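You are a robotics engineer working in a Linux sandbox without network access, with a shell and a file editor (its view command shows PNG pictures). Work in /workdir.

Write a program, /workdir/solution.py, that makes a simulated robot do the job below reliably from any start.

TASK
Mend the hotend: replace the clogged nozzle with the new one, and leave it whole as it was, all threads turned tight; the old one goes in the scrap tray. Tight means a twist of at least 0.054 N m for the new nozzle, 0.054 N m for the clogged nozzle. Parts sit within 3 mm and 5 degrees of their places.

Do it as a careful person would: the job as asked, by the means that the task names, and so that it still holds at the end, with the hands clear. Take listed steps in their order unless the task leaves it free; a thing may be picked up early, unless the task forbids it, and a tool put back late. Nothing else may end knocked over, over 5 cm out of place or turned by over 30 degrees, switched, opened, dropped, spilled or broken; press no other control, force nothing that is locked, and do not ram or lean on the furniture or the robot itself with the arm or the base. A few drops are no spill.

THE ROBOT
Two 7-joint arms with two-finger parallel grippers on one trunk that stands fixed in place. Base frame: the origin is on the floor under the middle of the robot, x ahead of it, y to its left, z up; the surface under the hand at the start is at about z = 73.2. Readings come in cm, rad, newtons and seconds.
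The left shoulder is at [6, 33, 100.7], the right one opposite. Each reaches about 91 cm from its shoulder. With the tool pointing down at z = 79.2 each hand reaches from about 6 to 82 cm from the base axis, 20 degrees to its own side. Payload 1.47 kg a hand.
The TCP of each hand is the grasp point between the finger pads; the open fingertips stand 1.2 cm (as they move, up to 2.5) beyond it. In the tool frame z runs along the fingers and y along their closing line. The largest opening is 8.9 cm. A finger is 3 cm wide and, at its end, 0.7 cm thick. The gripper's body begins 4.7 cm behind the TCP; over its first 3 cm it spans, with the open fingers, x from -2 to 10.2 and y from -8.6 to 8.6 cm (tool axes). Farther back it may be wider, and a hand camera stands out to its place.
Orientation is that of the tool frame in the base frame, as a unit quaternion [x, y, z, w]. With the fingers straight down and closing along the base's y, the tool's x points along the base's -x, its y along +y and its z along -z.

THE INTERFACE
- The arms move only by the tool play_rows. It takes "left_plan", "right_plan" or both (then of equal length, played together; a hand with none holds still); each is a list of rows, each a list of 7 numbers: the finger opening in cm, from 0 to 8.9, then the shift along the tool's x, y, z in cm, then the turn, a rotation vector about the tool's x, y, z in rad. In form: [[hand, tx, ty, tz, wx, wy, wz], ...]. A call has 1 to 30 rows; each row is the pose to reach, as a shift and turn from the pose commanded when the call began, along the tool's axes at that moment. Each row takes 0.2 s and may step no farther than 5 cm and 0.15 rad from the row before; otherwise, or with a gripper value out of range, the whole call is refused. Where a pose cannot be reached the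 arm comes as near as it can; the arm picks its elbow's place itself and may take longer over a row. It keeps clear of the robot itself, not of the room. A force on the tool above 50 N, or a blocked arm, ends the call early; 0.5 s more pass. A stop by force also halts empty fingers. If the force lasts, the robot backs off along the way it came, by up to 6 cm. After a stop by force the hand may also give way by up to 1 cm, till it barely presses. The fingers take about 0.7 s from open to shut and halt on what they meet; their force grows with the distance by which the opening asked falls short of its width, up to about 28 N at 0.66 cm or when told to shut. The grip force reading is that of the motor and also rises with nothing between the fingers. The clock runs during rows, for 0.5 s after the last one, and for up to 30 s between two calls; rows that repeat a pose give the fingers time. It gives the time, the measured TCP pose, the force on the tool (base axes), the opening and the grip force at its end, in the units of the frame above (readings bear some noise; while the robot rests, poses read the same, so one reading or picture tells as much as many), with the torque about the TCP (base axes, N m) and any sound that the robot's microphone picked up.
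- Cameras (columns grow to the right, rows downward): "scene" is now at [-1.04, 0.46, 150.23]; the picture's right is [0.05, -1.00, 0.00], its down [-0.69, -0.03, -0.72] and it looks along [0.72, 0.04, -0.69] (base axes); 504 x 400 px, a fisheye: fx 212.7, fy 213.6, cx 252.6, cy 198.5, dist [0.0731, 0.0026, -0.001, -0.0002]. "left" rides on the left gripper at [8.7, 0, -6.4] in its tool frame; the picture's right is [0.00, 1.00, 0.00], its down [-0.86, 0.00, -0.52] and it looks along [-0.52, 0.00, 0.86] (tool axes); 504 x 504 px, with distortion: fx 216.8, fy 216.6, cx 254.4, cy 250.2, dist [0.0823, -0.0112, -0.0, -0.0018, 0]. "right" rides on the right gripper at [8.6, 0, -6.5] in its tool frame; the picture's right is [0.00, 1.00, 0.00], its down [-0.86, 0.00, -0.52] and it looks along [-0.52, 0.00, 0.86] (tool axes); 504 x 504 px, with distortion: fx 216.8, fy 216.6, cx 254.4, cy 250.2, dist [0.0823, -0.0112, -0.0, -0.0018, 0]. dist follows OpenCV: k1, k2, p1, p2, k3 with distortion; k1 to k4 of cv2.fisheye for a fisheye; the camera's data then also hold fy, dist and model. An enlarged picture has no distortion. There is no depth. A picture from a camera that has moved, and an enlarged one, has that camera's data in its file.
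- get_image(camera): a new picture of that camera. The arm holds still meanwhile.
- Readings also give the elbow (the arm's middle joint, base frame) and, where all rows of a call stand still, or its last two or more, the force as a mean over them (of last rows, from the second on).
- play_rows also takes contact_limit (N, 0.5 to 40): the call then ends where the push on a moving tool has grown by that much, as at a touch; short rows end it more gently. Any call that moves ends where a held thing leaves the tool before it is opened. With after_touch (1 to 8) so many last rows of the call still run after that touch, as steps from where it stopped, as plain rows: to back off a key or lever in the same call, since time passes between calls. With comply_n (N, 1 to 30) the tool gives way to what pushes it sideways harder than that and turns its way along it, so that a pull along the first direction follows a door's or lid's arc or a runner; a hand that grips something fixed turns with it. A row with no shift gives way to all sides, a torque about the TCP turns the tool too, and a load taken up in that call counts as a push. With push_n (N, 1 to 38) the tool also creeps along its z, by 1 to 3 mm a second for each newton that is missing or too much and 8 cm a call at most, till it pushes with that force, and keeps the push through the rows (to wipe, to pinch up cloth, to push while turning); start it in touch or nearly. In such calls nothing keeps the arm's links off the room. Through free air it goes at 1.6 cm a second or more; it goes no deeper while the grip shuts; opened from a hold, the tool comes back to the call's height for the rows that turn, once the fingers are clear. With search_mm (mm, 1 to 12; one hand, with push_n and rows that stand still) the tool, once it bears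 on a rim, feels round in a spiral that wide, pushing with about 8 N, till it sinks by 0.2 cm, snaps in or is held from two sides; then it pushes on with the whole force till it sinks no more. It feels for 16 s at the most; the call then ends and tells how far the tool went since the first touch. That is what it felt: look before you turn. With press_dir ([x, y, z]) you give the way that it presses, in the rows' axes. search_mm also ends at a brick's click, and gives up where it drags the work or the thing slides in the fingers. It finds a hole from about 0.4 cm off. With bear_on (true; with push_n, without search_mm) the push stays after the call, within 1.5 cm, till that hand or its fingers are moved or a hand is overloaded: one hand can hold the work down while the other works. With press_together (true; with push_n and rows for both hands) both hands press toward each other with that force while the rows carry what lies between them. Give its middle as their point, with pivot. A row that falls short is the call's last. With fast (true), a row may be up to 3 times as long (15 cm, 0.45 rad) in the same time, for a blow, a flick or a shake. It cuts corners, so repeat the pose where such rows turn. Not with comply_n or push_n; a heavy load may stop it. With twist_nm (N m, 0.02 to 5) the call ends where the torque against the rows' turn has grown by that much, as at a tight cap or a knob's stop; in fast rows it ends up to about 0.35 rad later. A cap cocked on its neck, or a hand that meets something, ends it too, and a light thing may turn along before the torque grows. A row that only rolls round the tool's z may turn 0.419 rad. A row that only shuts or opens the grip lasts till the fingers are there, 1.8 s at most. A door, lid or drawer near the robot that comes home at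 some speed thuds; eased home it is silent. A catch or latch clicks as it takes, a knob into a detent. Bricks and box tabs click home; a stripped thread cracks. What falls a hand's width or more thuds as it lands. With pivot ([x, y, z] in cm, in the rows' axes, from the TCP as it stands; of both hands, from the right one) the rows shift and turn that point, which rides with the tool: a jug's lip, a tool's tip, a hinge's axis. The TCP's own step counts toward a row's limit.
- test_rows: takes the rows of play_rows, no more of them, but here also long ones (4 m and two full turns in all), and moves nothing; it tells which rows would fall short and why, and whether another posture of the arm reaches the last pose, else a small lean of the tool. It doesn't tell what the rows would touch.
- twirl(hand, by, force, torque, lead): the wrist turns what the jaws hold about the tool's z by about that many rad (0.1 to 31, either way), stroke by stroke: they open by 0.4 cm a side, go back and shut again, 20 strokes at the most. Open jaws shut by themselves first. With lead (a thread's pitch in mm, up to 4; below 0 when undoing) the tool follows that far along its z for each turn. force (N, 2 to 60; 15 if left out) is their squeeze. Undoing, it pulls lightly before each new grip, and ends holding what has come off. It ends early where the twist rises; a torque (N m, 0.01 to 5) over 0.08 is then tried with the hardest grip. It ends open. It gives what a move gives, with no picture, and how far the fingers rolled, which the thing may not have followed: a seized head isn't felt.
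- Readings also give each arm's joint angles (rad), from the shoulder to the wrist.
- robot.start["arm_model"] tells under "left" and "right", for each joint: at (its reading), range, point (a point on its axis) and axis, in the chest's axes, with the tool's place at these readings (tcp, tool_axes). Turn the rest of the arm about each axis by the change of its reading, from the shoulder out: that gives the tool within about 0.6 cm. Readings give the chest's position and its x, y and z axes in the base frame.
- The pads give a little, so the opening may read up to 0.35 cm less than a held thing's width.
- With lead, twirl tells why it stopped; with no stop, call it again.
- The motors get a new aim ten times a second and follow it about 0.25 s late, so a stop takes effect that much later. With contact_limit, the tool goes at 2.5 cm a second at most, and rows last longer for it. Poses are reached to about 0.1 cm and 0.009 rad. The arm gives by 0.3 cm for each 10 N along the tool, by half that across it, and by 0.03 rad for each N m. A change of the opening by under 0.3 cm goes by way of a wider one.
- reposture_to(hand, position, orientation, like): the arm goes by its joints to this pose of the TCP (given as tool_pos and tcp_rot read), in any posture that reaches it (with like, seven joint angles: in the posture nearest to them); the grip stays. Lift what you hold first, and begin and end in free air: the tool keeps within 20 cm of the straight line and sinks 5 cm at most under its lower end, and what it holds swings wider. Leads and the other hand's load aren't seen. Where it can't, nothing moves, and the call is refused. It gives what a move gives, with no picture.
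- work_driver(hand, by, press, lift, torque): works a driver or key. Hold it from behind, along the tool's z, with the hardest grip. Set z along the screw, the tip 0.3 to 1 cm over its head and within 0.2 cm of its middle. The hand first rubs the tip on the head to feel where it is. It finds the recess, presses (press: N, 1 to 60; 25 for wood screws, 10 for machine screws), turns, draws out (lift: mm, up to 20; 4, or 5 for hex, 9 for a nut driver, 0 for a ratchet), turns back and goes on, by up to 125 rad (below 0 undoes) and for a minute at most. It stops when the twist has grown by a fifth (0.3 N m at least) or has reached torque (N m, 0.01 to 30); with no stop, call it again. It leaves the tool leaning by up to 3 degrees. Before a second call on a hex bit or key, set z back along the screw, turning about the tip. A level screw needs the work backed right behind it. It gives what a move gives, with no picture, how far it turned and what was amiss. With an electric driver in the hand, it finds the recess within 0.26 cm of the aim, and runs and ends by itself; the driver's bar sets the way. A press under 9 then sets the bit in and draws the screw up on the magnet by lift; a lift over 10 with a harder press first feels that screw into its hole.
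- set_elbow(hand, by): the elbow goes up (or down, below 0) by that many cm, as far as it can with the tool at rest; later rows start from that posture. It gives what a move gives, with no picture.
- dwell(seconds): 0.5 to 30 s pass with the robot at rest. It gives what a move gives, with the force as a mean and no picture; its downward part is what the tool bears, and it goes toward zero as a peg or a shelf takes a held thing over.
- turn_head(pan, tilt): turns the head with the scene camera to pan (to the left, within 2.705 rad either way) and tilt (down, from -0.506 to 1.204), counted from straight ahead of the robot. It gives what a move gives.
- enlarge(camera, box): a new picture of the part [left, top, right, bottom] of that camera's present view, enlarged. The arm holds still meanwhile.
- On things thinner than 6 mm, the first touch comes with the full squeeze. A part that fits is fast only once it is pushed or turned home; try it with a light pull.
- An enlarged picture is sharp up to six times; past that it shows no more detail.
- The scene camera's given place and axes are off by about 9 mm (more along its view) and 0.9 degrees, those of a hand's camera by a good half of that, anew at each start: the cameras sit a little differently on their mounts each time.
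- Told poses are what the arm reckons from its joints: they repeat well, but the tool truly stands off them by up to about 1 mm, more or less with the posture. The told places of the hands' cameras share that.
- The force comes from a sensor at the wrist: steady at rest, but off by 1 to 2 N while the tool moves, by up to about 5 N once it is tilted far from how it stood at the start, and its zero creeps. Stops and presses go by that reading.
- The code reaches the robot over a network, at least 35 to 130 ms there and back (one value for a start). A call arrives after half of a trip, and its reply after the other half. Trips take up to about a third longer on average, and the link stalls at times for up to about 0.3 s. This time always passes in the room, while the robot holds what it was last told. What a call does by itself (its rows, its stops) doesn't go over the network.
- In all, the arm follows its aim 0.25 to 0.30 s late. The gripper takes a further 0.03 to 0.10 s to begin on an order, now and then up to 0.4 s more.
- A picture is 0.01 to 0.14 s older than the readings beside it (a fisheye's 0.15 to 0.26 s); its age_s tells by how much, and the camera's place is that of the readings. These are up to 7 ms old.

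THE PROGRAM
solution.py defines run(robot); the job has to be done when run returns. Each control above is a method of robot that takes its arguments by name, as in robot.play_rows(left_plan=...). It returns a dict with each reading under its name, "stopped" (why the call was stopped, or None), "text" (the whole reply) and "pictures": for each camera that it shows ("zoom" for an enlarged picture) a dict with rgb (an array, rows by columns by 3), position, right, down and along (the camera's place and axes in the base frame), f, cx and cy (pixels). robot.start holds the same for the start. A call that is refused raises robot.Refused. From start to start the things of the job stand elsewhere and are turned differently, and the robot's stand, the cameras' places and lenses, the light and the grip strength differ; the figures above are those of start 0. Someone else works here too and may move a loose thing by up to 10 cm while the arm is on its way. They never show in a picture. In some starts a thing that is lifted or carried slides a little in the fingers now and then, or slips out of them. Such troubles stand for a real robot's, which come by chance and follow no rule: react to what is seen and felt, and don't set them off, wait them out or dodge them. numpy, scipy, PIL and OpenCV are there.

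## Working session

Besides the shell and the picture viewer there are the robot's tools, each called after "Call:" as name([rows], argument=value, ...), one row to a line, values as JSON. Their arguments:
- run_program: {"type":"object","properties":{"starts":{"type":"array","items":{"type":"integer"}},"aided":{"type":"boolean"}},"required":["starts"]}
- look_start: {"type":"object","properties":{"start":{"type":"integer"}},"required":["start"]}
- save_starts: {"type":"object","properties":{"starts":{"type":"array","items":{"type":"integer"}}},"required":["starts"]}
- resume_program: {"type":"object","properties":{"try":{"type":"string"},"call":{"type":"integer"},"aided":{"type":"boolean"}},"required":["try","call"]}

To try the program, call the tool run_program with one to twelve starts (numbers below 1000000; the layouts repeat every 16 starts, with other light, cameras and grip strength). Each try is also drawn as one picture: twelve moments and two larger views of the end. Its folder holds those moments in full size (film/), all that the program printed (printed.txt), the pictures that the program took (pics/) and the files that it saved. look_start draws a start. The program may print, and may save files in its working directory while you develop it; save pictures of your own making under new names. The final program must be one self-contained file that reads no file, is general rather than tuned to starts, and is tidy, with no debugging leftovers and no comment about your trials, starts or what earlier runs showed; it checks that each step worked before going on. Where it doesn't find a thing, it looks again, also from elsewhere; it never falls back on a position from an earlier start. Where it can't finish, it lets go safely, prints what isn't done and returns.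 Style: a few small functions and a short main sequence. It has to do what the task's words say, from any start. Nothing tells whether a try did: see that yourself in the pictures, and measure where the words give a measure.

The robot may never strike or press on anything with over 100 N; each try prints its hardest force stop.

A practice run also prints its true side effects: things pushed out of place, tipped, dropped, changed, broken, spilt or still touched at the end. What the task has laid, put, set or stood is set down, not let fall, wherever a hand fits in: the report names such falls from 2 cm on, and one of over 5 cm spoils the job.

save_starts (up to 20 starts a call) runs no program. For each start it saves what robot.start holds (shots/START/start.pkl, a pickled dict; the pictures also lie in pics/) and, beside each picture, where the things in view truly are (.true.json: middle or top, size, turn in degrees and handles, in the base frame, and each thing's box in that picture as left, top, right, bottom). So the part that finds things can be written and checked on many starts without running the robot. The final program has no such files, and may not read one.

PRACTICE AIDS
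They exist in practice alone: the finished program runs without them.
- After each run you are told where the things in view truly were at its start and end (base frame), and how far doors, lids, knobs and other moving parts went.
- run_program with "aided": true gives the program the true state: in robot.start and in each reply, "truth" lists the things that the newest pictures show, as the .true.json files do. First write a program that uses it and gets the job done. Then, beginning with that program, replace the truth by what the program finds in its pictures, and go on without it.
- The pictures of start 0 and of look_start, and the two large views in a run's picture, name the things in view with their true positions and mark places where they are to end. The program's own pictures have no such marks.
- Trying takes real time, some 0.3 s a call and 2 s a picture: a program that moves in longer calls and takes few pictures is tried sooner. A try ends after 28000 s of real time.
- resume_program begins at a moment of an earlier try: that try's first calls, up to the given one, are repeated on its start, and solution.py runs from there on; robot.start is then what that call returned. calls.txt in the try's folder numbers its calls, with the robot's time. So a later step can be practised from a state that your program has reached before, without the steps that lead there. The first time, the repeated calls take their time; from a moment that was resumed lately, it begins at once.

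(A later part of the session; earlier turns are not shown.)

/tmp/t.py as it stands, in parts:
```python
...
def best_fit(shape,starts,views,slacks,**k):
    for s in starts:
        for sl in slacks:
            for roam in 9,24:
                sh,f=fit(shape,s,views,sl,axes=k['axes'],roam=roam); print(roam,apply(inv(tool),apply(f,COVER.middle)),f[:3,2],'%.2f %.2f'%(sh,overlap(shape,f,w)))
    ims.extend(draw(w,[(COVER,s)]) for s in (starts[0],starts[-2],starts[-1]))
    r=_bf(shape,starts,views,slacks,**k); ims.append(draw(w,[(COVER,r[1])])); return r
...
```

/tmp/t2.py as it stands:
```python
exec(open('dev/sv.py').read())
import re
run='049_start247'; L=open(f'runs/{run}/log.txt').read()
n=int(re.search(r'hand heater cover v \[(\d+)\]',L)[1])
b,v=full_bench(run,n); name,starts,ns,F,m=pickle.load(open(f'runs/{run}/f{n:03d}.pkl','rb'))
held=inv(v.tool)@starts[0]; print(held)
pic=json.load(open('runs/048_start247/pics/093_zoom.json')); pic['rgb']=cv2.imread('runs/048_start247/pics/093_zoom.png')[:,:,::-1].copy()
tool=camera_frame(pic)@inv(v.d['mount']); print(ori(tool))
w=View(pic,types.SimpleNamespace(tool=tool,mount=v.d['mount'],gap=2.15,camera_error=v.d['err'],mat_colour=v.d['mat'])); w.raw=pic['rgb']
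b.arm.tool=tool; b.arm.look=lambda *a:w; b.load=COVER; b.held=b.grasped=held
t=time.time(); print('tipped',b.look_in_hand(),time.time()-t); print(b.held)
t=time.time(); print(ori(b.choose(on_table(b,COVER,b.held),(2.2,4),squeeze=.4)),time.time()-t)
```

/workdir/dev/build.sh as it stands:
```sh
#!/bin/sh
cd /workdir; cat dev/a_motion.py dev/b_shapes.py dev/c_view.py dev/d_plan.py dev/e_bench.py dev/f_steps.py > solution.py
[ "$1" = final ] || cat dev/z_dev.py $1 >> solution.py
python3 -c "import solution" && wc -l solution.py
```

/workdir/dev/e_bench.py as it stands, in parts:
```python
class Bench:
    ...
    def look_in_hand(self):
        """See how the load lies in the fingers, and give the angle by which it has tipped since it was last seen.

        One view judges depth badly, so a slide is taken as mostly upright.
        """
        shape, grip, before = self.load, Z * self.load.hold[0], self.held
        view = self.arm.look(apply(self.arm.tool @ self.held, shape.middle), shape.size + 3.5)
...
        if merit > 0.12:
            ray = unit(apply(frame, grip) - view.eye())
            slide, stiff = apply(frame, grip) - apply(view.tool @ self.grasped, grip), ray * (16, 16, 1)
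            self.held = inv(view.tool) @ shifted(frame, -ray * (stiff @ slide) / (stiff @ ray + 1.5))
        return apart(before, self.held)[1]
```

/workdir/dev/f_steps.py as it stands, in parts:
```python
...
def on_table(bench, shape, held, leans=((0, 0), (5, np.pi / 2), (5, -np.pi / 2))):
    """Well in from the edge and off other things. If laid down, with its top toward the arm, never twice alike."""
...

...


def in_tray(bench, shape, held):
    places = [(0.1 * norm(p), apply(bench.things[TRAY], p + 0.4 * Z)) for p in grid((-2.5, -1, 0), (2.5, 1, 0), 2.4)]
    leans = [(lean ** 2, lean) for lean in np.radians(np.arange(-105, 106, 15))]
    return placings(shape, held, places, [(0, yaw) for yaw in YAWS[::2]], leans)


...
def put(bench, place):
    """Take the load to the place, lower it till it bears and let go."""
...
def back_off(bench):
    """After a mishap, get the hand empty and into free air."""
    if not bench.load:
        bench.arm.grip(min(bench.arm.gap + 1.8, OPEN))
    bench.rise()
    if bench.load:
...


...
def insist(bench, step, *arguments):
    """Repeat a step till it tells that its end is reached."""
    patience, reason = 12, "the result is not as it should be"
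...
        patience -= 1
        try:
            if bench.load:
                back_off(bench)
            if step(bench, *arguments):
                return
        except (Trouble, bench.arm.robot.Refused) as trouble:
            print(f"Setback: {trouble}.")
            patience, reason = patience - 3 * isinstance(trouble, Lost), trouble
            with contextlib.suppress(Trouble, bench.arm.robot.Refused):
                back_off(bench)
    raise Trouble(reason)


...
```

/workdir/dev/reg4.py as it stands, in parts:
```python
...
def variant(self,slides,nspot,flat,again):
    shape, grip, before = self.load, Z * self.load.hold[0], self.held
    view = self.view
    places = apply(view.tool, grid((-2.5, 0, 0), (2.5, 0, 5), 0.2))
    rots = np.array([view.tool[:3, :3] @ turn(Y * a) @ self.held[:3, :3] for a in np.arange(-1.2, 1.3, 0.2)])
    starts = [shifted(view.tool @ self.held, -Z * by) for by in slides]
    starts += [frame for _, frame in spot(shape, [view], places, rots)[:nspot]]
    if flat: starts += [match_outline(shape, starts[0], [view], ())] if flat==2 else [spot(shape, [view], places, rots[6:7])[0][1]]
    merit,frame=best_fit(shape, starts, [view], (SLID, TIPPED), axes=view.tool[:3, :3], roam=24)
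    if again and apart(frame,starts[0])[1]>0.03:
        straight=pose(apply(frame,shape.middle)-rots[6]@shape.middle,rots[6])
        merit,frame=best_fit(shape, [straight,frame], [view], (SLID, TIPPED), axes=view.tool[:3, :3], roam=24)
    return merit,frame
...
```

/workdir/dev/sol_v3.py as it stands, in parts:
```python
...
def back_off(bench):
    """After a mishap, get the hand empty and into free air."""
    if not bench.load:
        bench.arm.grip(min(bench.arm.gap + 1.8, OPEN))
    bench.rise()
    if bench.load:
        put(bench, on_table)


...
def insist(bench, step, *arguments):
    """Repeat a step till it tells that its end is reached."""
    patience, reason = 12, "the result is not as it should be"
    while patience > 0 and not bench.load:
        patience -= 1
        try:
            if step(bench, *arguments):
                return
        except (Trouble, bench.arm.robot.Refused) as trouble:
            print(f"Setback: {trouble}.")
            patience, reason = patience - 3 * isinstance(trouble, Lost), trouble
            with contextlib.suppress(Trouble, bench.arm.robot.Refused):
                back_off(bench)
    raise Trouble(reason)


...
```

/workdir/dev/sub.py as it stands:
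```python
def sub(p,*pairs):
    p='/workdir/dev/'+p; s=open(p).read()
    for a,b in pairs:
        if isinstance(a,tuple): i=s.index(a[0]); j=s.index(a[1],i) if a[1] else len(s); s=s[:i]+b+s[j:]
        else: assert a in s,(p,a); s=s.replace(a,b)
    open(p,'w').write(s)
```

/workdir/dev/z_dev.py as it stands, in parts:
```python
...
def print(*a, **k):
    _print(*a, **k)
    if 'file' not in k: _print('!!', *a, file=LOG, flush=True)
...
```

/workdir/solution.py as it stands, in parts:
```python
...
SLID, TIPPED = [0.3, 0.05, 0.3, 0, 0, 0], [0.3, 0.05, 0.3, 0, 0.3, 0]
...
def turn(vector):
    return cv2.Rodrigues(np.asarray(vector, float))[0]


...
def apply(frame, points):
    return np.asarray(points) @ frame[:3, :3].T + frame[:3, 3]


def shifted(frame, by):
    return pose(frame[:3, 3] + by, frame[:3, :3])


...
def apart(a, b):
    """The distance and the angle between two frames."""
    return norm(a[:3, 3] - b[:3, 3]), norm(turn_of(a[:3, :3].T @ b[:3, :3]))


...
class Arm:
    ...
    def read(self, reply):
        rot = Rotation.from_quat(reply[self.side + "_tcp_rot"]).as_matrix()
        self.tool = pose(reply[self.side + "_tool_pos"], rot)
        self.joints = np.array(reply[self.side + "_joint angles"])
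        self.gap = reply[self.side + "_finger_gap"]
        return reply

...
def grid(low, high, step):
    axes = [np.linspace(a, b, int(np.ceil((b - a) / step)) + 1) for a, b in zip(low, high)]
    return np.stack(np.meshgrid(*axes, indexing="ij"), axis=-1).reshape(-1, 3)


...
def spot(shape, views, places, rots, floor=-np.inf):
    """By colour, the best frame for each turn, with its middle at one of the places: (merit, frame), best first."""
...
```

```bash
cd /workdir; python3 - <<'EOF'
exec(open('dev/sub.py').read())
sub('e_bench.py',(("        places = apply(view.tool, grid((-2.5, 0, 0)","        if merit > 0.12:"),
'''        was, places = view.tool @ before, apply(view.tool, grid((-2.5, 0, 0), (2.5, 0, 5), 0.2))
        rots = np.array([view.tool[:3, :3] @ turn(Y * a) @ before[:3, :3] for a in np.arange(-1.2, 1.3, 0.2)])
        found = spot(shape, [view], places, rots)[:2] + spot(shape, [view], places, was[None, :3, :3])
        starts = [shifted(was, -Z * by) for by in (0, 0.8, -0.8, 1.6, 2.4)] + [frame for _, frame in found]
        options = {"views": [view], "slacks": (SLID, TIPPED), "axes": view.tool[:3, :3], "roam": 24}
        merit, frame = best_fit(shape, starts, **options)
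        if apart(frame, was)[1] > 0.03:
            untipped = shifted(was, apply(frame, shape.middle) - apply(was, shape.middle))
            merit, frame = best_fit(shape, [untipped, frame], **options)
'''))
sub('f_steps.py',
('''def in_tray(bench''','''def anywhere_on_table(bench, shape, held):
    """If no place suits the way that the thing seems to lie in the fingers, as it was grasped."""
    return on_table(bench, shape, held) + [(cost + 20, tool) for cost, tool in on_table(bench, shape, bench.grasped)]


def in_tray(bench'''),
('''        put(bench, on_table)
''','''        put(bench, anywhere_on_table)
'''),
('''    while patience > 0 and not bench.load:
        patience -= 1
        try:
            if step(bench, *arguments):
''','''    while patience > 0:
        patience -= 1
        try:
            if bench.load:
                back_off(bench)
            if step(bench, *arguments):
'''))
EOF
dev/build.sh final; awk 'length>120' solution.py; sed -n '/def look_in_hand/,/^$/p;/def insist/,/^$/p' solution.py; sed -n '/def look_in_hand/,/return apart/p' solution.py | tail -22; head -12 /tmp/t.py > /tmp/t2.py; python3 /tmp/t2.py
```

```text
1201 solution.py
    def look_in_hand(self):
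        """See how the load lies in the fingers, and give the angle by which it has tipped since it was last seen.

def insist(bench, step, *arguments):
    """Repeat a step till it tells that its end is reached."""
    patience, reason = 12, "the result is not as it should be"
    while patience > 0:
        patience -= 1
        try:
            if bench.load:
                back_off(bench)
            if step(bench, *arguments):
                return
        except (Trouble, bench.arm.robot.Refused) as trouble:
            print(f"Setback: {trouble}.")
            patience, reason = patience - 3 * isinstance(trouble, Lost), trouble
            with contextlib.suppress(Trouble, bench.arm.robot.Refused):
                back_off(bench)
    raise Trouble(reason)

    def look_in_hand(self):
        """See how the load lies in the fingers, and give the angle by which it has tipped since it was last seen.

        One view judges depth badly, so a slide is taken as mostly upright.
        """
        shape, grip, before = self.load, Z * self.load.hold[0], self.held
        view = self.arm.look(apply(self.arm.tool @ self.held, shape.middle), shape.size + 3.5)
        was, places = view.tool @ before, apply(view.tool, grid((-2.5, 0, 0), (2.5, 0, 5), 0.2))
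        rots = np.array([view.tool[:3, :3] @ turn(Y * a) @ before[:3, :3] for a in np.arange(-1.2, 1.3, 0.2)])
        found = spot(shape, [view], places, rots)[:2] + spot(shape, [view], places, was[None, :3, :3])
        starts = [shifted(was, -Z * by) for by in (0, 0.8, -0.8, 1.6, 2.4)] + [frame for _, frame in found]
        options = {"views": [view], "slacks": (SLID, TIPPED), "axes": view.tool[:3, :3], "roam": 24}
        merit, frame = best_fit(shape, starts, **options)
        if apart(frame, was)[1] > 0.03:
            untipped = shifted(was, apply(frame, shape.middle) - apply(was, shape.middle))
            merit, frame = best_fit(shape, [untipped, frame], **options)
        if merit > 0.12:
            ray = unit(apply(frame, grip) - view.eye())
            slide, stiff = apply(frame, grip) - apply(view.tool @ self.grasped, grip), ray * (16, 16, 1)
            self.held = inv(view.tool) @ shifted(frame, -ray * (stiff @ slide) / (stiff @ ray + 1.5))
        return apart(before, self.held)[1]
[[-0.26   0.966  0.007 -0.042]
 [ 0.966  0.26   0.     0.   ]
 [-0.002  0.007 -1.     3.451]
 [ 0.     0.     0.     1.   ]]
[34.975 15.927 82.586] yaw -106 tilt -0
tipped 4.0135866974673237e-17 1.2198452949523926
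[[-0.26   0.966  0.007 -0.085]
 [ 0.966  0.26   0.     0.006]
 [-0.002  0.007 -1.     2.752]
 [ 0.     0.     0.     1.   ]]
[35.011 16.065 75.986] yaw -105 tilt -0 0.032171010971069336
```

Call:
run_program(starts=[247,248,249,250,251,252,253,254,255])

```text
start 247: the program ran to its end; ended at 615 s after 251 calls; force stops 0; side effects: none; picture: runs/050_start247/film.png
truly, at the start (base frame, cm): new nozzle middle [53.2, 14.9, 74.9], turned -121.0 degrees; fan duct middle [59.0, 2.5, 80.8], turned -180.0 degrees; scrap top [72.3, 10.3, 73.6], turned -147.0 degrees; hotend leaflet middle [63.7, -18.7, 86.5], turned -176.0 degrees
truly, at the end (base frame, cm): new nozzle middle [59.0, 2.5, 81.2], turned -119.0 degrees; heater cover middle [59.0, 2.5, 81.0], turned -180.0 degrees; fan duct middle [59.0, 2.5, 80.8], turned 180.0 degrees; clogged nozzle middle [72.1, 9.0, 75.3], turned -153.0 degrees; scrap top [72.3, 10.3, 73.6], turned -147.0 degrees; hotend leaflet middle [63.7, -18.7, 86.5], turned -176.0 degrees; scrap tray middle [72.3, 10.3, 74.6], turned -147.0 degrees; terminal plug middle [98.2, 1.7, 75.0], turned -180.0 degrees
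The hotend is mended.

start 248: the program ran to its end; ended at 626 s after 247 calls; force stops 0; side effects: none; picture: runs/050_start248/film.png
truly, at the start (base frame, cm): new nozzle middle [49.2, 5.1, 74.9], turned -44.0 degrees; heater cover middle [59.0, -2.5, 81.0], turned -180.0 degrees; fan duct middle [59.0, -2.5, 80.8], turned -180.0 degrees; clogged nozzle middle [59.0, -2.5, 81.2], turned -180.0 degrees; scrap top [79.1, 1.9, 73.6], turned 145.0 degrees; hotend leaflet middle [65.9, -23.4, 86.5], turned 176.0 degrees
truly, at the end (base frame, cm): new nozzle middle [59.0, -2.5, 81.2], turned -43.0 degrees; heater cover middle [59.0, -2.5, 81.0], turned -180.0 degrees; fan duct middle [59.0, -2.5, 80.8], turned -180.0 degrees; clogged nozzle middle [76.8, 4.4, 74.3], turned 58.0 degrees; scrap top [79.1, 1.8, 73.6], turned 145.0 degrees; hotend leaflet middle [65.9, -23.4, 86.5], turned 176.0 degrees; scrap tray middle [79.1, 1.8, 74.6], turned 145.0 degrees; terminal plug middle [98.2, -3.3, 75.0], turned -180.0 degrees
The hotend is mended.

start 249: the program ran to its end; ended at 667 s after 298 calls; force stops 0; side effects: none; picture: runs/050_start249/film.png
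truly, at the start (base frame, cm): new nozzle middle [50.9, 2.1, 75.3], turned -98.0 degrees; heater cover middle [59.0, 2.5, 81.0], turned -180.0 degrees; fan duct middle [59.0, 2.5, 80.8], turned -180.0 degrees; clogged nozzle middle [59.0, 2.5, 81.2], turned 180.0 degrees; scrap top [79.5, 0.0, 73.6], turned -167.0 degrees; hotend leaflet middle [58.6, -20.4, 86.5], turned -173.0 degrees
truly, at the end (base frame, cm): new nozzle middle [59.0, 2.5, 81.2], turned -94.0 degrees; heater cover middle [59.0, 2.5, 81.0], turned -180.0 degrees; fan duct middle [59.0, 2.5, 80.8], turned -180.0 degrees; clogged nozzle middle [78.0, 0.4, 74.3], turned -149.0 degrees; scrap top [79.5, -0.1, 73.6], turned -167.0 degrees; hotend leaflet middle [58.6, -20.4, 86.5], turned -173.0 degrees; scrap tray middle [79.5, -0.1, 74.6], turned -167.0 degrees
The hotend is mended.

start 250: the program ran to its end; ended at 680 s after 302 calls; force stops 0; side effects: none; picture: runs/050_start250/film.png
truly, at the start (base frame, cm): new nozzle middle [32.5, 0.6, 73.9], turned 82.0 degrees; heater cover middle [59.0, 2.5, 81.0], turned -180.0 degrees; fan duct middle [59.0, 2.5, 80.8], turned -180.0 degrees; clogged nozzle middle [59.0, 2.5, 81.2], turned -180.0 degrees; scrap top [81.3, 4.2, 73.6], turned 176.0 degrees; hotend leaflet middle [71.4, -18.7, 86.5], turned 173.0 degrees
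truly, at the end (base frame, cm): new nozzle middle [59.0, 2.5, 81.2], turned 176.0 degrees; heater cover middle [59.0, 2.5, 81.0], turned 180.0 degrees; fan duct middle [59.0, 2.5, 80.8], turned 180.0 degrees; clogged nozzle middle [79.0, 4.5, 74.3], turned -79.0 degrees; scrap top [81.3, 4.2, 73.6], turned 177.0 degrees; hotend leaflet middle [71.4, -18.7, 86.5], turned 173.0 degrees; scrap tray middle [81.3, 4.2, 74.6], turned 177.0 degrees
The hotend is mended.

start 251: the program ran to its end; ended at 606 s after 279 calls; force stops 0; side effects: none; picture: runs/050_start251/film.png
truly, at the start (base frame, cm): new nozzle middle [64.3, -1.0, 74.9], turned 27.0 degrees; heater cover middle [54.0, 2.5, 81.0], turned -180.0 degrees; fan duct middle [54.0, 2.5, 80.8], turned -180.0 degrees; clogged nozzle middle [54.0, 2.5, 81.2], turned -180.0 degrees; scrap top [65.4, 12.9, 73.6], turned -168.0 degrees; hotend leaflet middle [57.9, -22.2, 86.5], turned -179.0 degrees; scrap tray middle [65.4, 12.9, 74.6], turned -168.0 degrees
truly, at the end (base frame, cm): new nozzle middle [54.0, 2.5, 81.2], turned 29.0 degrees; heater cover middle [54.0, 2.5, 81.0], turned -180.0 degrees; fan duct middle [54.0, 2.5, 80.8], turned 180.0 degrees; clogged nozzle middle [64.9, 11.8, 75.3], turned -93.0 degrees; scrap top [65.5, 12.8, 73.6], turned -168.0 degrees; scrap tray middle [65.5, 12.8, 74.6], turned -168.0 degrees; hotend leaflet middle [57.9, -22.2, 86.5], turned -179.0 degrees; terminal plug middle [93.2, 1.7, 75.0], turned -180.0 degrees
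The hotend is mended.

start 252: the program ran to its end; ended at 1007 s after 437 calls; force stops 0; side effects: none; picture: runs/050_start252/film.png
truly, at the start (base frame, cm): new nozzle middle [70.6, 10.4, 74.9], turned 133.0 degrees; heater cover middle [59.0, 2.5, 81.0], turned -180.0 degrees; fan duct middle [59.0, 2.5, 80.8], turned -180.0 degrees; scrap top [71.3, -11.4, 73.6], turned -174.0 degrees; hotend leaflet middle [67.6, -28.5, 86.5], turned -180.0 degrees; scrap tray middle [71.3, -11.4, 74.6], turned -174.0 degrees
truly, at the end (base frame, cm): new nozzle middle [70.6, 10.4, 74.9], turned 133.0 degrees; heater cover middle [48.1, -5.1, 74.4], turned -180.0 degrees; fan duct middle [43.0, 11.0, 75.1], turned 180.0 degrees; clogged nozzle middle [67.6, -10.8, 74.3], turned -86.0 degrees; scrap top [71.3, -11.4, 73.6], turned -174.0 degrees; scrap tray middle [71.3, -11.4, 74.6], turned -174.0 degrees; hotend leaflet middle [67.6, -28.5, 86.5], turned -180.0 degrees
Setback: the clogged nozzle is not to be found.
Setback: the clogged nozzle is not to be found.
Setback: the clogged nozzle is not to be found.
Stopped: the clogged nozzle is not to be found. Not done: put the clogged nozzle in the scrap tray; screw in the new nozzle; refit the heater cover; refit the fan duct.

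start 253: the program ran to its end; ended at 639 s after 256 calls; force stops 0; side effects: none; picture: runs/050_start253/film.png
truly, at the start (base frame, cm): new nozzle middle [54.8, -6.9, 74.9], turned 84.0 degrees; heater cover middle [59.0, 2.5, 81.0], turned -180.0 degrees; fan duct middle [59.0, 2.5, 80.8], turned -180.0 degrees; clogged nozzle middle [59.0, 2.5, 81.2], turned -180.0 degrees; scrap top [81.2, -0.2, 73.6], turned -173.0 degrees; hotend leaflet middle [67.8, -26.4, 86.5], turned 175.0 degrees
truly, at the end (base frame, cm): new nozzle middle [59.0, 2.5, 81.2], turned 86.0 degrees; heater cover middle [59.0, 2.5, 81.0], turned -180.0 degrees; fan duct middle [59.0, 2.5, 80.8], turned -180.0 degrees; clogged nozzle middle [79.3, 0.7, 74.3], turned -148.0 degrees; scrap top [81.2, -0.2, 73.6], turned -173.0 degrees; scrap tray middle [81.2, -0.2, 74.6], turned -173.0 degrees; hotend leaflet middle [67.8, -26.4, 86.5], turned 175.0 degrees; terminal plug middle [98.2, 1.7, 75.0], turned -180.0 degrees
The hotend is mended.

start 254: the program ran to its end; ended at 626 s after 253 calls; force stops 0; side effects: none; picture: runs/050_start254/film.png
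truly, at the start (base frame, cm): new nozzle middle [47.7, 10.6, 74.9], turned 149.0 degrees; heater cover middle [59.0, 2.5, 81.0], turned -180.0 degrees; fan duct middle [59.0, 2.5, 80.8], turned -180.0 degrees; scrap top [81.2, 2.0, 73.6], turned -148.0 degrees; hotend leaflet middle [56.0, -24.5, 86.5], turned -169.0 degrees
truly, at the end (base frame, cm): new nozzle middle [59.0, 2.5, 81.2], turned 151.0 degrees; heater cover middle [59.0, 2.5, 81.0], turned -180.0 degrees; fan duct middle [59.0, 2.5, 80.8], turned 180.0 degrees; clogged nozzle middle [79.0, 0.6, 74.3], turned -130.0 degrees; scrap top [81.2, 2.0, 73.6], turned -148.0 degrees; hotend leaflet middle [56.0, -24.5, 86.5], turned -169.0 degrees; scrap tray middle [81.2, 2.0, 74.6], turned -148.0 degrees
The hotend is mended.

start 255: the program ran to its end; ended at 596 s after 258 calls; force stops 0; side effects: none; picture: runs/050_start255/film.png
truly, at the start (base frame, cm): new nozzle middle [46.6, -8.7, 74.9], turned 159.0 degrees; heater cover middle [59.0, 2.5, 81.0], turned -180.0 degrees; fan duct middle [59.0, 2.5, 80.8], turned -180.0 degrees; clogged nozzle middle [59.0, 2.5, 81.2], turned 180.0 degrees; scrap top [73.9, 6.8, 73.6], turned -171.0 degrees; hotend leaflet middle [64.6, -25.8, 86.5], turned 165.0 degrees; scrap tray middle [73.9, 6.8, 74.6], turned -171.0 degrees
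truly, at the end (base frame, cm): new nozzle middle [59.0, 2.5, 81.2], turned 163.0 degrees; heater cover middle [59.0, 2.5, 81.0], turned -180.0 degrees; fan duct middle [59.0, 2.5, 80.8], turned 179.0 degrees; clogged nozzle middle [72.9, 7.6, 75.3], turned 180.0 degrees; scrap top [73.9, 6.8, 73.6], turned -171.0 degrees; scrap tray middle [73.9, 6.8, 74.6], turned -171.0 degrees; hotend leaflet middle [64.6, -25.8, 86.5], turned 165.0 degrees
The hotend is mended.
```

```bash
cd /workdir; cat dev/sheet.py; ls runs/050_start252; ls runs/050_start252/pics | grep png | tr '\n' ' '; grep -n -i "twirl" runs/050_start252/calls.txt | cut -c1-120
```

```text
import sys, glob, os
from PIL import Image, ImageDraw
run, a, b = sys.argv[1], int(sys.argv[2]), int(sys.argv[3]); w = int(sys.argv[4]) if len(sys.argv) > 4 else 230
fs = [f for f in sorted(glob.glob(f'/workdir/runs/{run}/pics/*.png')) if a <= int(os.path.basename(f)[:3]) <= b]
c = 1400 // w; S = Image.new('RGB', (c * w, -(-len(fs) // c) * w))
for i, f in enumerate(fs):
    im = Image.open(f).convert('RGB').resize((w, w)); ImageDraw.Draw(im).text((4, 4), os.path.basename(f)[:3], fill='yellow'); S.paste(im, (i % c * w, i // c * w))
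S.save('/tmp/a.png')
calls.txt
film
film.png
pics
printed.txt
solution.py
000_left.png 000_right.png 000_scene.png 007_left.png 009_right.png 012_zoom.png 014_zoom.png 018_zoom.png 021_zoom.png 025_zoom.png 028_zoom.png 032_zoom.png 035_zoom.png 039_zoom.png 043_zoom.png 048_zoom.png 057_zoom.png 071_zoom.png 074_zoom.png 078_zoom.png 081_zoom.png 086_zoom.png 095_zoom.png 107_zoom.png 111_zoom.png 115_zoom.png 119_zoom.png 122_zoom.png 126_zoom.png 131_zoom.png 149_zoom.png 151_zoom.png 163_zoom.png 166_zoom.png 169_zoom.png 173_zoom.png 176_zoom.png 180_zoom.png 183_left.png 186_zoom.png 190_zoom.png 193_left.png 196_zoom.png 199_zoom.png 203_zoom.png 206_zoom.png 209_left.png 212_zoom.png 216_zoom.png 219_zoom.png 222_zoom.png 225_left.png 229_zoom.png 232_zoom.png 235_left.png 238_zoom.png 241_zoom.png 245_zoom.png 248_zoom.png 251_left.png 254_zoom.png 257_zoom.png 261_zoom.png 264_zoom.png 267_zoom.png 270_zoom.png 275_zoom.png 278_zoom.png 281_zoom.png 284_zoom.png 288_zoom.png 291_zoom.png 294_left.png 297_zoom.png 300_zoom.png 304_left.png 307_zoom.png 310_zoom.png 313_left.png 316_zoom.png 320_zoom.png 323_zoom.png 326_zoom.png 329_left.png 332_zoom.png 335_zoom.png 338_left.png 342_zoom.png 345_zoom.png 348_zoom.png 351_zoom.png 354_left.png 357_zoom.png 361_zoom.png 364_zoom.png 367_zoom.png 370_zoom.png 373_zoom.png 378_zoom.png 381_zoom.png 384_zoom.png 387_zoom.png 390_zoom.png 393_zoom.png 397_left.png 400_zoom.png 403_zoom.png 406_left.png 409_zoom.png 412_zoom.png 415_zoom.png 418_zoom.png 422_left.png 425_zoom.png 428_zoom.png 431_zoom.png 434_zoom.png 437_left.png 440_zoom.png 443_zoom.png 447_left.png 450_zoom.png 453_zoom.png 456_zoom.png 459_zoom.png 462_left.png 465_zoom.png 468_zoom.png 471_zoom.png 475_zoom.png 478_zoom.png 481_zoom.png 112:112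 264.9 s twirl
113:113 281.6 s twirl
```

View /workdir/runs/050_start252/film.png

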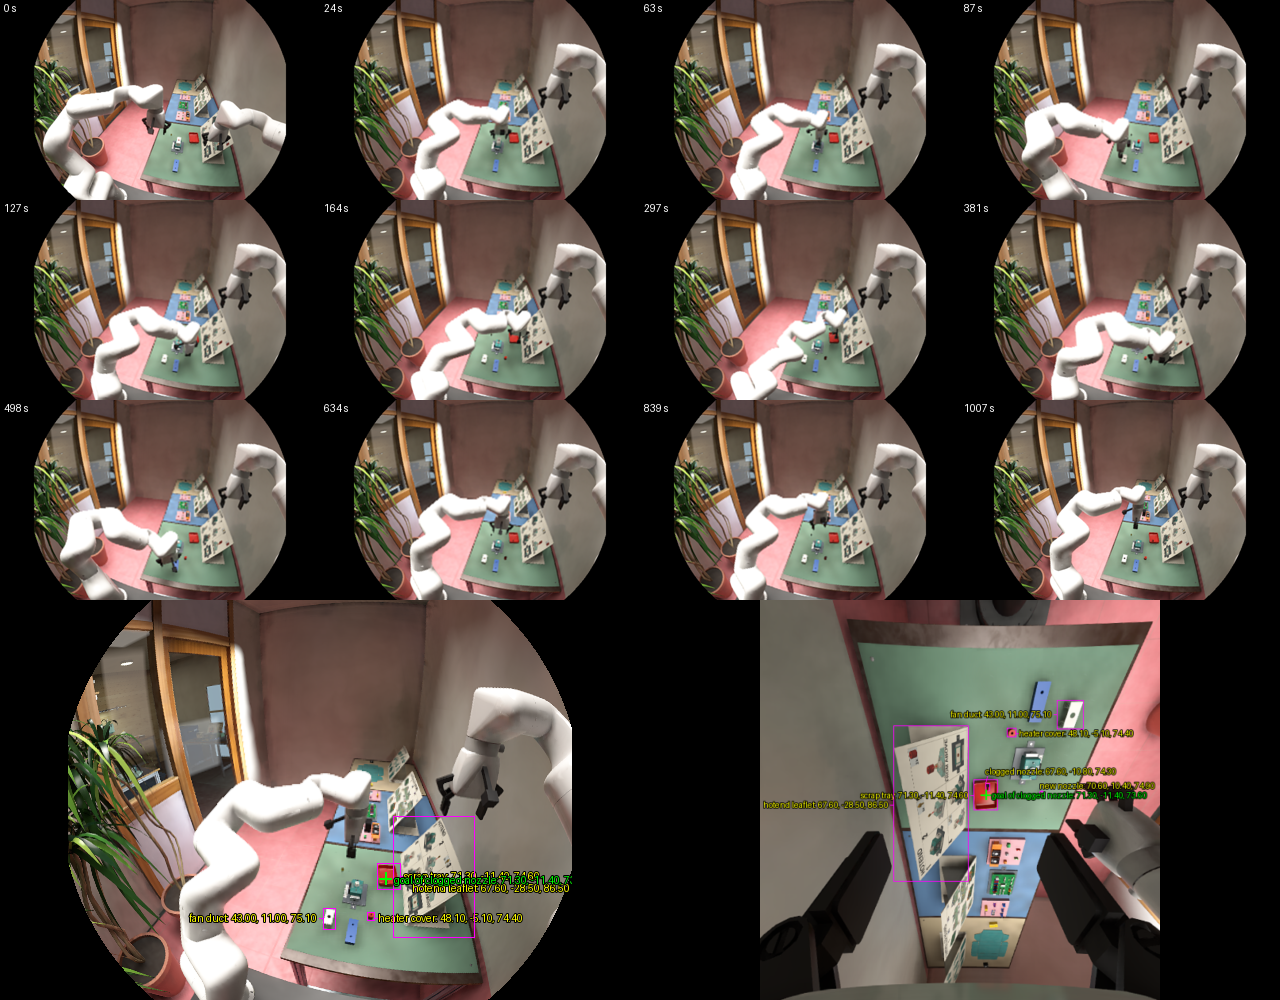

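```bash
cd /workdir; python3 dev/sheet.py 050_start252 149 270 200; sed -n '114,160p' runs/050_start252/calls.txt | tr '\n' ';'
```

```text
114 284.2 s play_rows;115 290.9 s reposture_to;116 293.3 s reposture_to;117 295.0 s reposture_to;118 296.5 s reposture_to;119 297.6 s dwell;120 297.7 s enlarge;121 298.9 s dwell;122 299.0 s enlarge;123 303.3 s play_rows;124 304.1 s play_rows;125 304.9 s play_rows;126 305.7 s play_rows;127 307.7 s play_rows;128 309.1 s play_rows;129 311.4 s play_rows;130 313.0 s play_rows;131 315.0 s reposture_to;132 316.1 s dwell;133 316.2 s enlarge;134 322.9 s reposture_to;135 323.9 s dwell;136 324.0 s enlarge;137 327.1 s reposture_to;138 328.1 s dwell;139 328.2 s enlarge;140 335.1 s reposture_to;141 336.1 s dwell;142 336.2 s enlarge;143 351.2 s reposture_to;144 352.3 s dwell;145 352.4 s enlarge;146 359.4 s reposture_to;147 360.5 s dwell;148 360.6 s enlarge;149 373.7 s reposture_to;150 374.8 s dwell;151 374.8 s get_image;152 377.1 s reposture_to;153 378.1 s dwell;154 378.2 s enlarge;155 380.9 s reposture_to;156 382.0 s dwell;157 382.1 s enlarge;158 387.5 s reposture_to;159 388.6 s dwell;160 388.6 s get_image;
```

View /tmp/a.png

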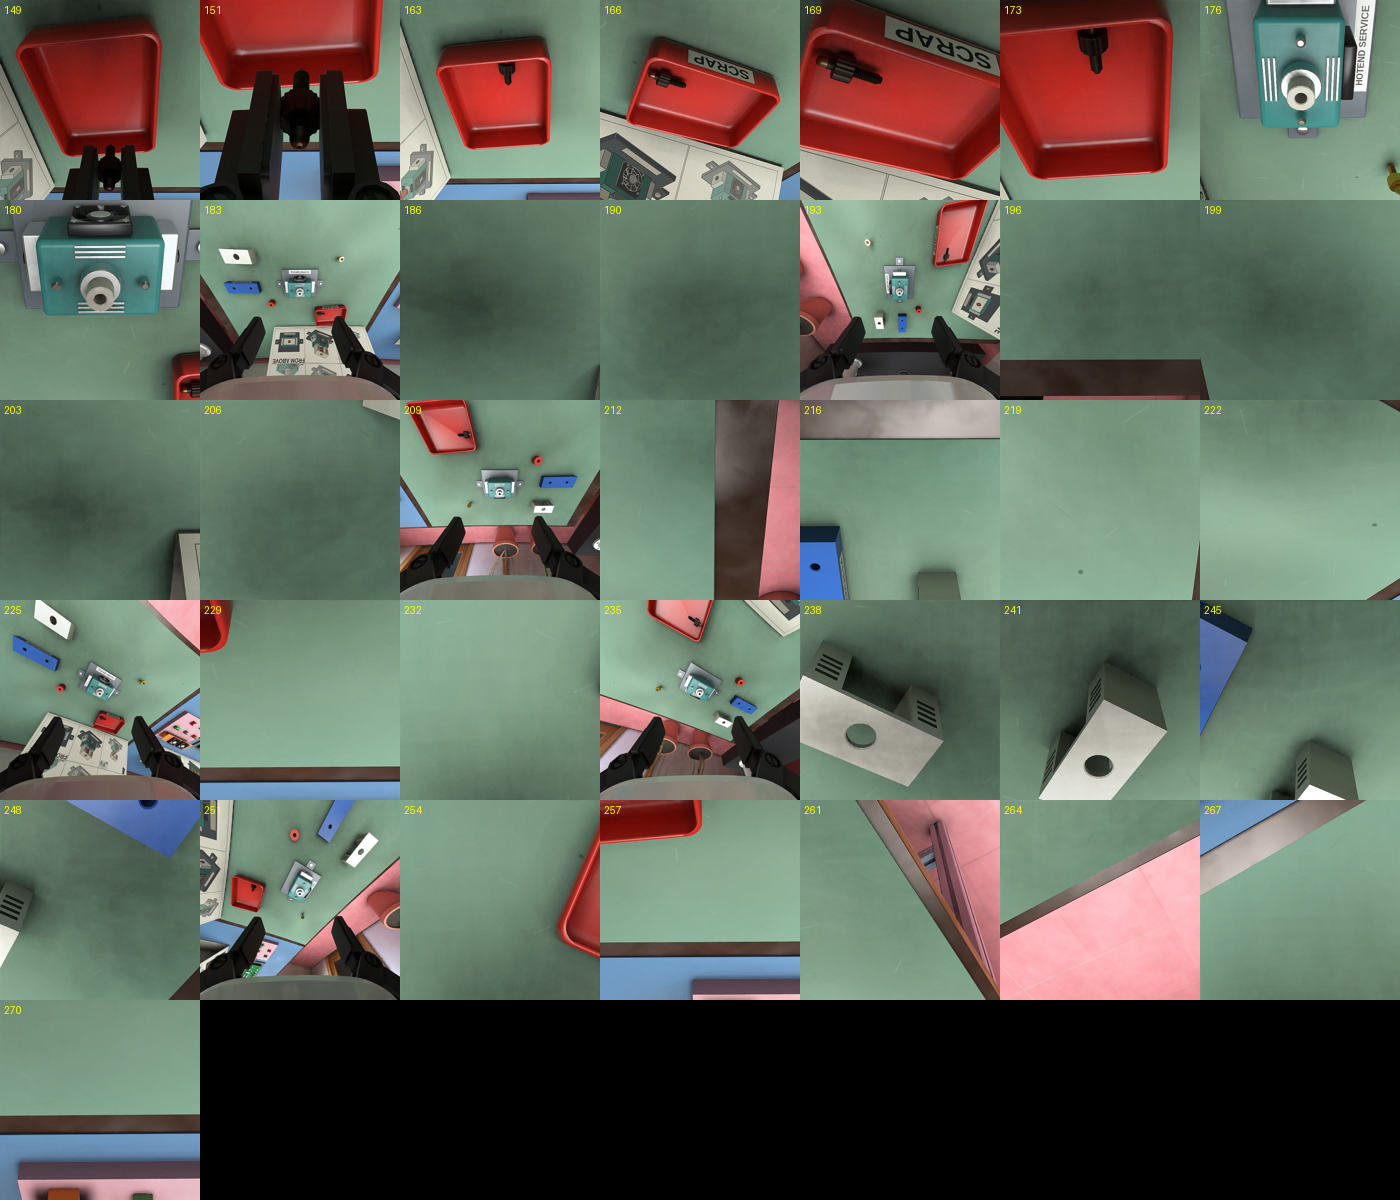

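```bash
cd /workdir; cp solution.py dev/sol_v4.py; dev/build.sh
```

```text
1274 solution.py
```

Call:
run_program(starts=[252], aided=true)

```text
start 252: the program ran to its end; ended at 817 s after 362 calls; force stops 0; side effects: none; picture: runs/051_start252/film.png
truly, at the start (base frame, cm): new nozzle middle [70.6, 10.4, 74.9], turned 133.0 degrees; heater cover middle [59.0, 2.5, 81.0], turned -180.0 degrees; fan duct middle [59.0, 2.5, 80.8], turned -180.0 degrees; scrap top [71.3, -11.4, 73.6], turned -174.0 degrees; hotend leaflet middle [67.6, -28.5, 86.5], turned -180.0 degrees; scrap tray middle [71.3, -11.4, 74.6], turned -174.0 degrees
truly, at the end (base frame, cm): new nozzle middle [59.0, 2.5, 81.2], turned 134.0 degrees; heater cover middle [59.0, 2.5, 81.0], turned 171.0 degrees; fan duct middle [59.0, 2.5, 80.8], turned 180.0 degrees; clogged nozzle middle [67.6, -10.4, 74.3], turned -92.0 degrees; scrap top [71.3, -11.4, 73.6], turned -174.0 degrees; scrap tray middle [71.3, -11.4, 74.6], turned -174.0 degrees; hotend leaflet middle [67.6, -28.5, 86.5], turned -180.0 degrees; terminal plug middle [98.2, 1.7, 75.0], turned 180.0 degrees
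Setback: the fingers missed the heater cover.
The hotend is mended.
```

```bash
cd /workdir; dev/build.sh final; sed -n '/===== bring clogged/,/===== screw_in/p' runs/051_start252/log.txt | cut -c1-260; echo; grep -h " fit clogged" runs/0[3-9]*/log.txt | python3 -c "
import sys,re,numpy as np
R=[]
for l in sys.stdin:
    m=float(re.search(r'merit ([\d.]+)',l)[1]); z=float(re.search(r'at \[(.*?)\]',l)[1].split()[2]); R.append((m,z))
R=np.array(R); print('low',np.sort(R[R[:,1]<77,0])); print('high',np.sort(R[R[:,1]>77,0]))"
```

```text
1201 solution.py
[92 150] ===== bring clogged nozzle in_tray
[98 167]   fit scrap tray v [23, 24] merit 0.50 at [ 71.33 -11.42  73.17] axis [0. 0. 1.] hd 6 shift [ 0.38 -0.09 -0.  ]  err [ 0.03 -0.02 -0.03] 0 0.5s
[104 175]   fit clogged nozzle v [25, 26] merit 0.42 at [59.01  2.55 79.45] axis [0. 0. 1.] hd -1 shift [0.   0.02 0.08]  err [0.01 0.05 0.  ] 0 2.8s
[104 175] reach clogged nozzle [59.01  2.55 83.67] yaw -150 tilt 0 room 0.78
[108 186]   fit clogged nozzle v [27] merit 0.46 at [59.03  2.55 79.45] axis [0. 0. 1.] hd -0 shift [0.02 0.01 0.  ]  err [0.03 0.05 0.  ] 0 0.1s
[112 254]     twirl  stopped: None -14.661 z 84.03 F [-0.1, -0.1, 0.1] gap 2.16
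[113 284]     twirl  stopped: it has come off its thread and is still held -6.283 z 84.61 F [-0.2, 0.1, -0.2] gap 1.35
[114 287]    carry clogged nozzle edge 18 top 15 way 19
[114 287]     refused reposture_to it found no way there; nothing moved
[114 287]    carry clogged nozzle edge 20 top 15 way 11
[115 293]    carry clogged nozzle edge 18 top 12 way 8
[115 293]     refused reposture_to it found no way there; nothing moved
[115 293]    carry clogged nozzle edge 21 top 12 way 4
[116 295]    carry clogged nozzle edge 18 top 10 way 3
[116 295]     refused reposture_to it found no way there; nothing moved
[116 295]    carry clogged nozzle edge 19 top 10 way 2
[117 297]    carry clogged nozzle edge 18 top 9 way 2
[120 300]   fit scrap tray v [28] merit 0.39 at [ 71.37 -11.41  73.17] axis [0. 0. 1.] hd 6 shift [0.05 0.01 0.  ]  err [ 0.07 -0.01 -0.03] 0 0.1s
[122 301]   hand clogged nozzle v [29] merit 0.22 at [ 70.93 -10.56  79.47] axis [-0.26  0.    0.97] hd 149 shift [ 0.11 -0.01 -0.12] slid [-0.08 -0.01  0.15] err [ 0.08  0.04 -0.03] 15 1.2s
[122 301]       held [ 0.04 -0.01  2.28] pitch 0.0 err [-0.03  0.05  0.03] 15
[127 310]    lower clogged nozzle aim [ 70.85 -10.51] got [0.01 0.04 0.03] F [0.0, -0.4, 0.4]
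[127 310] let go clogged nozzle [ 70.85 -10.46  73.64] yaw -0 tilt 15
[136 325]   fit scrap tray v [30, 31] merit 0.56 at [ 71.37 -11.41  73.14] axis [0. 0. 1.] hd 6 shift [ 0.05  0.   -0.03]  err [ 0.07 -0.01 -0.06] 0 0.5s
[142 337]   fit clogged nozzle v [32, 33] merit 0.26 at [ 65.18 -10.27  74.3 ] axis [ 1.   -0.05  0.  ] hd 87 shift [-3.47  0.1  -1.03]  err [-0.68  0.04  0.  ] 90 2.6s
[142 337]   fit clogged nozzle v [32, 33] merit 0.26 at [ 65.17 -10.28  74.31] axis [ 1.   -0.05  0.  ] hd 87 shift [-0.    0.    0.01]  err [-0.68  0.04  0.01] 90 3.1s
[148 358]   fit clogged nozzle v [34, 35] merit 0.12 at [57.77  5.19 73.42] axis [0. 0. 1.] hd -3 shift [-1.23  2.67 -5.95]  err [-9.83 15.59  0.87] 90 2.4s
[148 358]   fit clogged nozzle v [34, 35] merit 0.15 at [58.84  5.65 72.98] axis [-0.38 -0.14  0.91] hd -24 shift [ 0.4   0.21 -0.59]  err [-9.42 15.8   0.28] 90 2.8s
[151 370]   sight clogged nozzle [36] 0.40 [ 42.25 -13.17  74.92] -90 0.8s
[157 378]   fit clogged nozzle v [37, 38] merit 0.00 at [ 42.25 -13.17  74.92] axis [-1. -0.  0.] hd -90 shift [0. 0. 0.]  err [-27.1   -2.77   0.62] 90 1.9s
[160 383]   sight clogged nozzle [36, 39] 0.21 [ 36.12 -16.2   78.77] 30 1.4s
[166 391]   fit clogged nozzle v [40, 41] merit 0.00 at [ 36.12 -16.2   78.77] axis [ 0.5  -0.87  0.  ] hd 30 shift [0. 0. 0.]  err [-30.6   -7.32   4.47] 90 2.1s
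[166 391]   sight clogged nozzle [39] 0.35 [42.41 19.82 74.92] 135 0.9s
[172 403]   fit clogged nozzle v [42, 43] merit 0.09 at [43.9  24.05 73.65] axis [-1.    0.01  0.  ] hd -91 shift [-1.5   3.01 -1.27]  err [-25.45  34.47  -0.65] 90 1.9s
[172 403]   fit clogged nozzle v [42, 43] merit 0.10 at [43.66 23.77 72.88] axis [-1.    0.03  0.07] hd -91 shift [-0.24 -0.25 -0.65]  err [-25.69  34.22  -1.3 ] 90 2.2s
[175 415]   sight clogged nozzle [36, 44] 0.00 [84.7   1.44 79.47] -15 0.1s
[175 415]   sight clogged nozzle [39, 44] 0.22 [28.07  9.3  79.47] 30 1.4s
[181 423]   fit clogged nozzle v [45, 46] merit 0.03 at [25.75  7.18 77.75] axis [ 0.2  -0.01  0.98] hd -27 shift [-2.85 -0.62 -0.01]  err [-41.5   17.57   5.16] 90 1.8s
[181 423]   sight clogged nozzle [44] 0.43 [75.91 17.11 74.92] 105 0.4s
[187 434]   fit clogged nozzle v [47, 48] merit 0.00 at [75.98 17.09 75.04] axis [0.98 0.22 0.  ] hd 103 shift [ 0.09 -0.1   0.12]  err [10.09 27.87  0.74] 90 1.8s
[190 440]   sight clogged nozzle [49] 0.33 [ 41.84 -14.33  74.92] -105 0.9s
[196 448]   fit clogged nozzle v [50, 51] merit 0.00 at [ 41.83 -14.32  74.92] axis [-0.97  0.26  0.  ] hd -105 shift [-0.01  0.   -0.  ]  err [-27.46  -3.47   0.62] 90 1.8s
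[199 454]   sight clogged nozzle [49, 52] 0.23 [ 35.41 -17.18  76.67] 45 1.4s
[205 463]   fit clogged nozzle v [53, 54] merit 0.00 at [ 35.41 -17.18  76.67] axis [ 0.71 -0.71  0.  ] hd 45 shift [ 0.  0. -0.]  err [-30.95  -8.01   2.37] 90 2.0s
[205 463]   sight clogged nozzle [52] 0.42 [ 36.71 -16.91  74.92] 75 0.9s
[211 472]   fit clogged nozzle v [55, 56] merit 0.00 at [ 36.71 -16.91  74.92] axis [ 0.97 -0.26  0.  ] hd 75 shift [0. 0. 0.]  err [-29.2   -6.97   0.62] 90 1.9s
[214 479]   sight clogged nozzle [49, 57] 0.19 [ 65.   -10.38  73.87] 90 0.1s
[220 485]   fit clogged nozzle v [58, 59] merit 0.17 at [ 69.29 -10.56  74.6 ] axis [-1.   -0.01  0.  ] hd -89 shift [ 0.79 -0.2   0.73]  err [-0.06 -0.18  0.3 ] 90 2.5s
[220 485]   fit clogged nozzle v [58, 59] merit 0.34 at [ 69.28 -10.47  74.27] axis [-1.    0.04  0.  ] hd -92 shift [-0.01  0.17 -0.33]  err [-0.07 -0.01 -0.03] 90 3.0s
[220 485] ===== screw_in

low [0.   0.   0.   0.   0.   0.   0.   0.   0.   0.   0.01 0.06 0.07 0.07
 0.08 0.09 0.1  0.12 0.15 0.17 0.26 0.26 0.27 0.27 0.34 0.44 0.44 0.44
 0.45 0.46 0.46 0.46 0.46 0.46 0.47 0.47 0.48 0.48 0.48 0.49 0.49 0.49
 0.49 0.5  0.5  0.5  0.51 0.51 0.51 0.52 0.52 0.52 0.52 0.52 0.53 0.53
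 0.53 0.53 0.53 0.54 0.54 0.54 0.54 0.54 0.54 0.55 0.55 0.55 0.55 0.55
 0.55 0.55 0.55 0.55 0.56 0.56 0.56 0.57 0.57 0.57 0.58 0.59 0.6  0.61
 0.61]
high [0.   0.   0.03 0.33 0.34 0.34 0.35 0.35 0.35 0.35 0.36 0.37 0.37 0.37
 0.37 0.37 0.38 0.38 0.38 0.39 0.39 0.39 0.39 0.39 0.4  0.4  0.4  0.4
 0.4  0.4  0.4  0.41 0.41 0.41 0.41 0.41 0.41 0.41 0.41 0.41 0.42 0.42
 0.42 0.42 0.42 0.42 0.42 0.43 0.43 0.43 0.43 0.43 0.43 0.43 0.43 0.44
 0.44 0.44 0.44 0.44 0.44 0.44 0.44 0.44 0.45 0.45 0.45 0.45 0.46 0.46
 0.46 0.46 0.46 0.46 0.46 0.46 0.47 0.47 0.47 0.47 0.47 0.47 0.47 0.47
 0.47 0.47 0.47 0.47 0.48 0.48 0.48 0.48 0.48 0.48 0.48 0.48 0.48 0.49
 0.49 0.49 0.49 0.49 0.49 0.49 0.5  0.5  0.5  0.5  0.5  0.5  0.5  0.51
 0.51 0.51 0.51 0.51 0.51 0.51 0.51 0.53 0.53]
```

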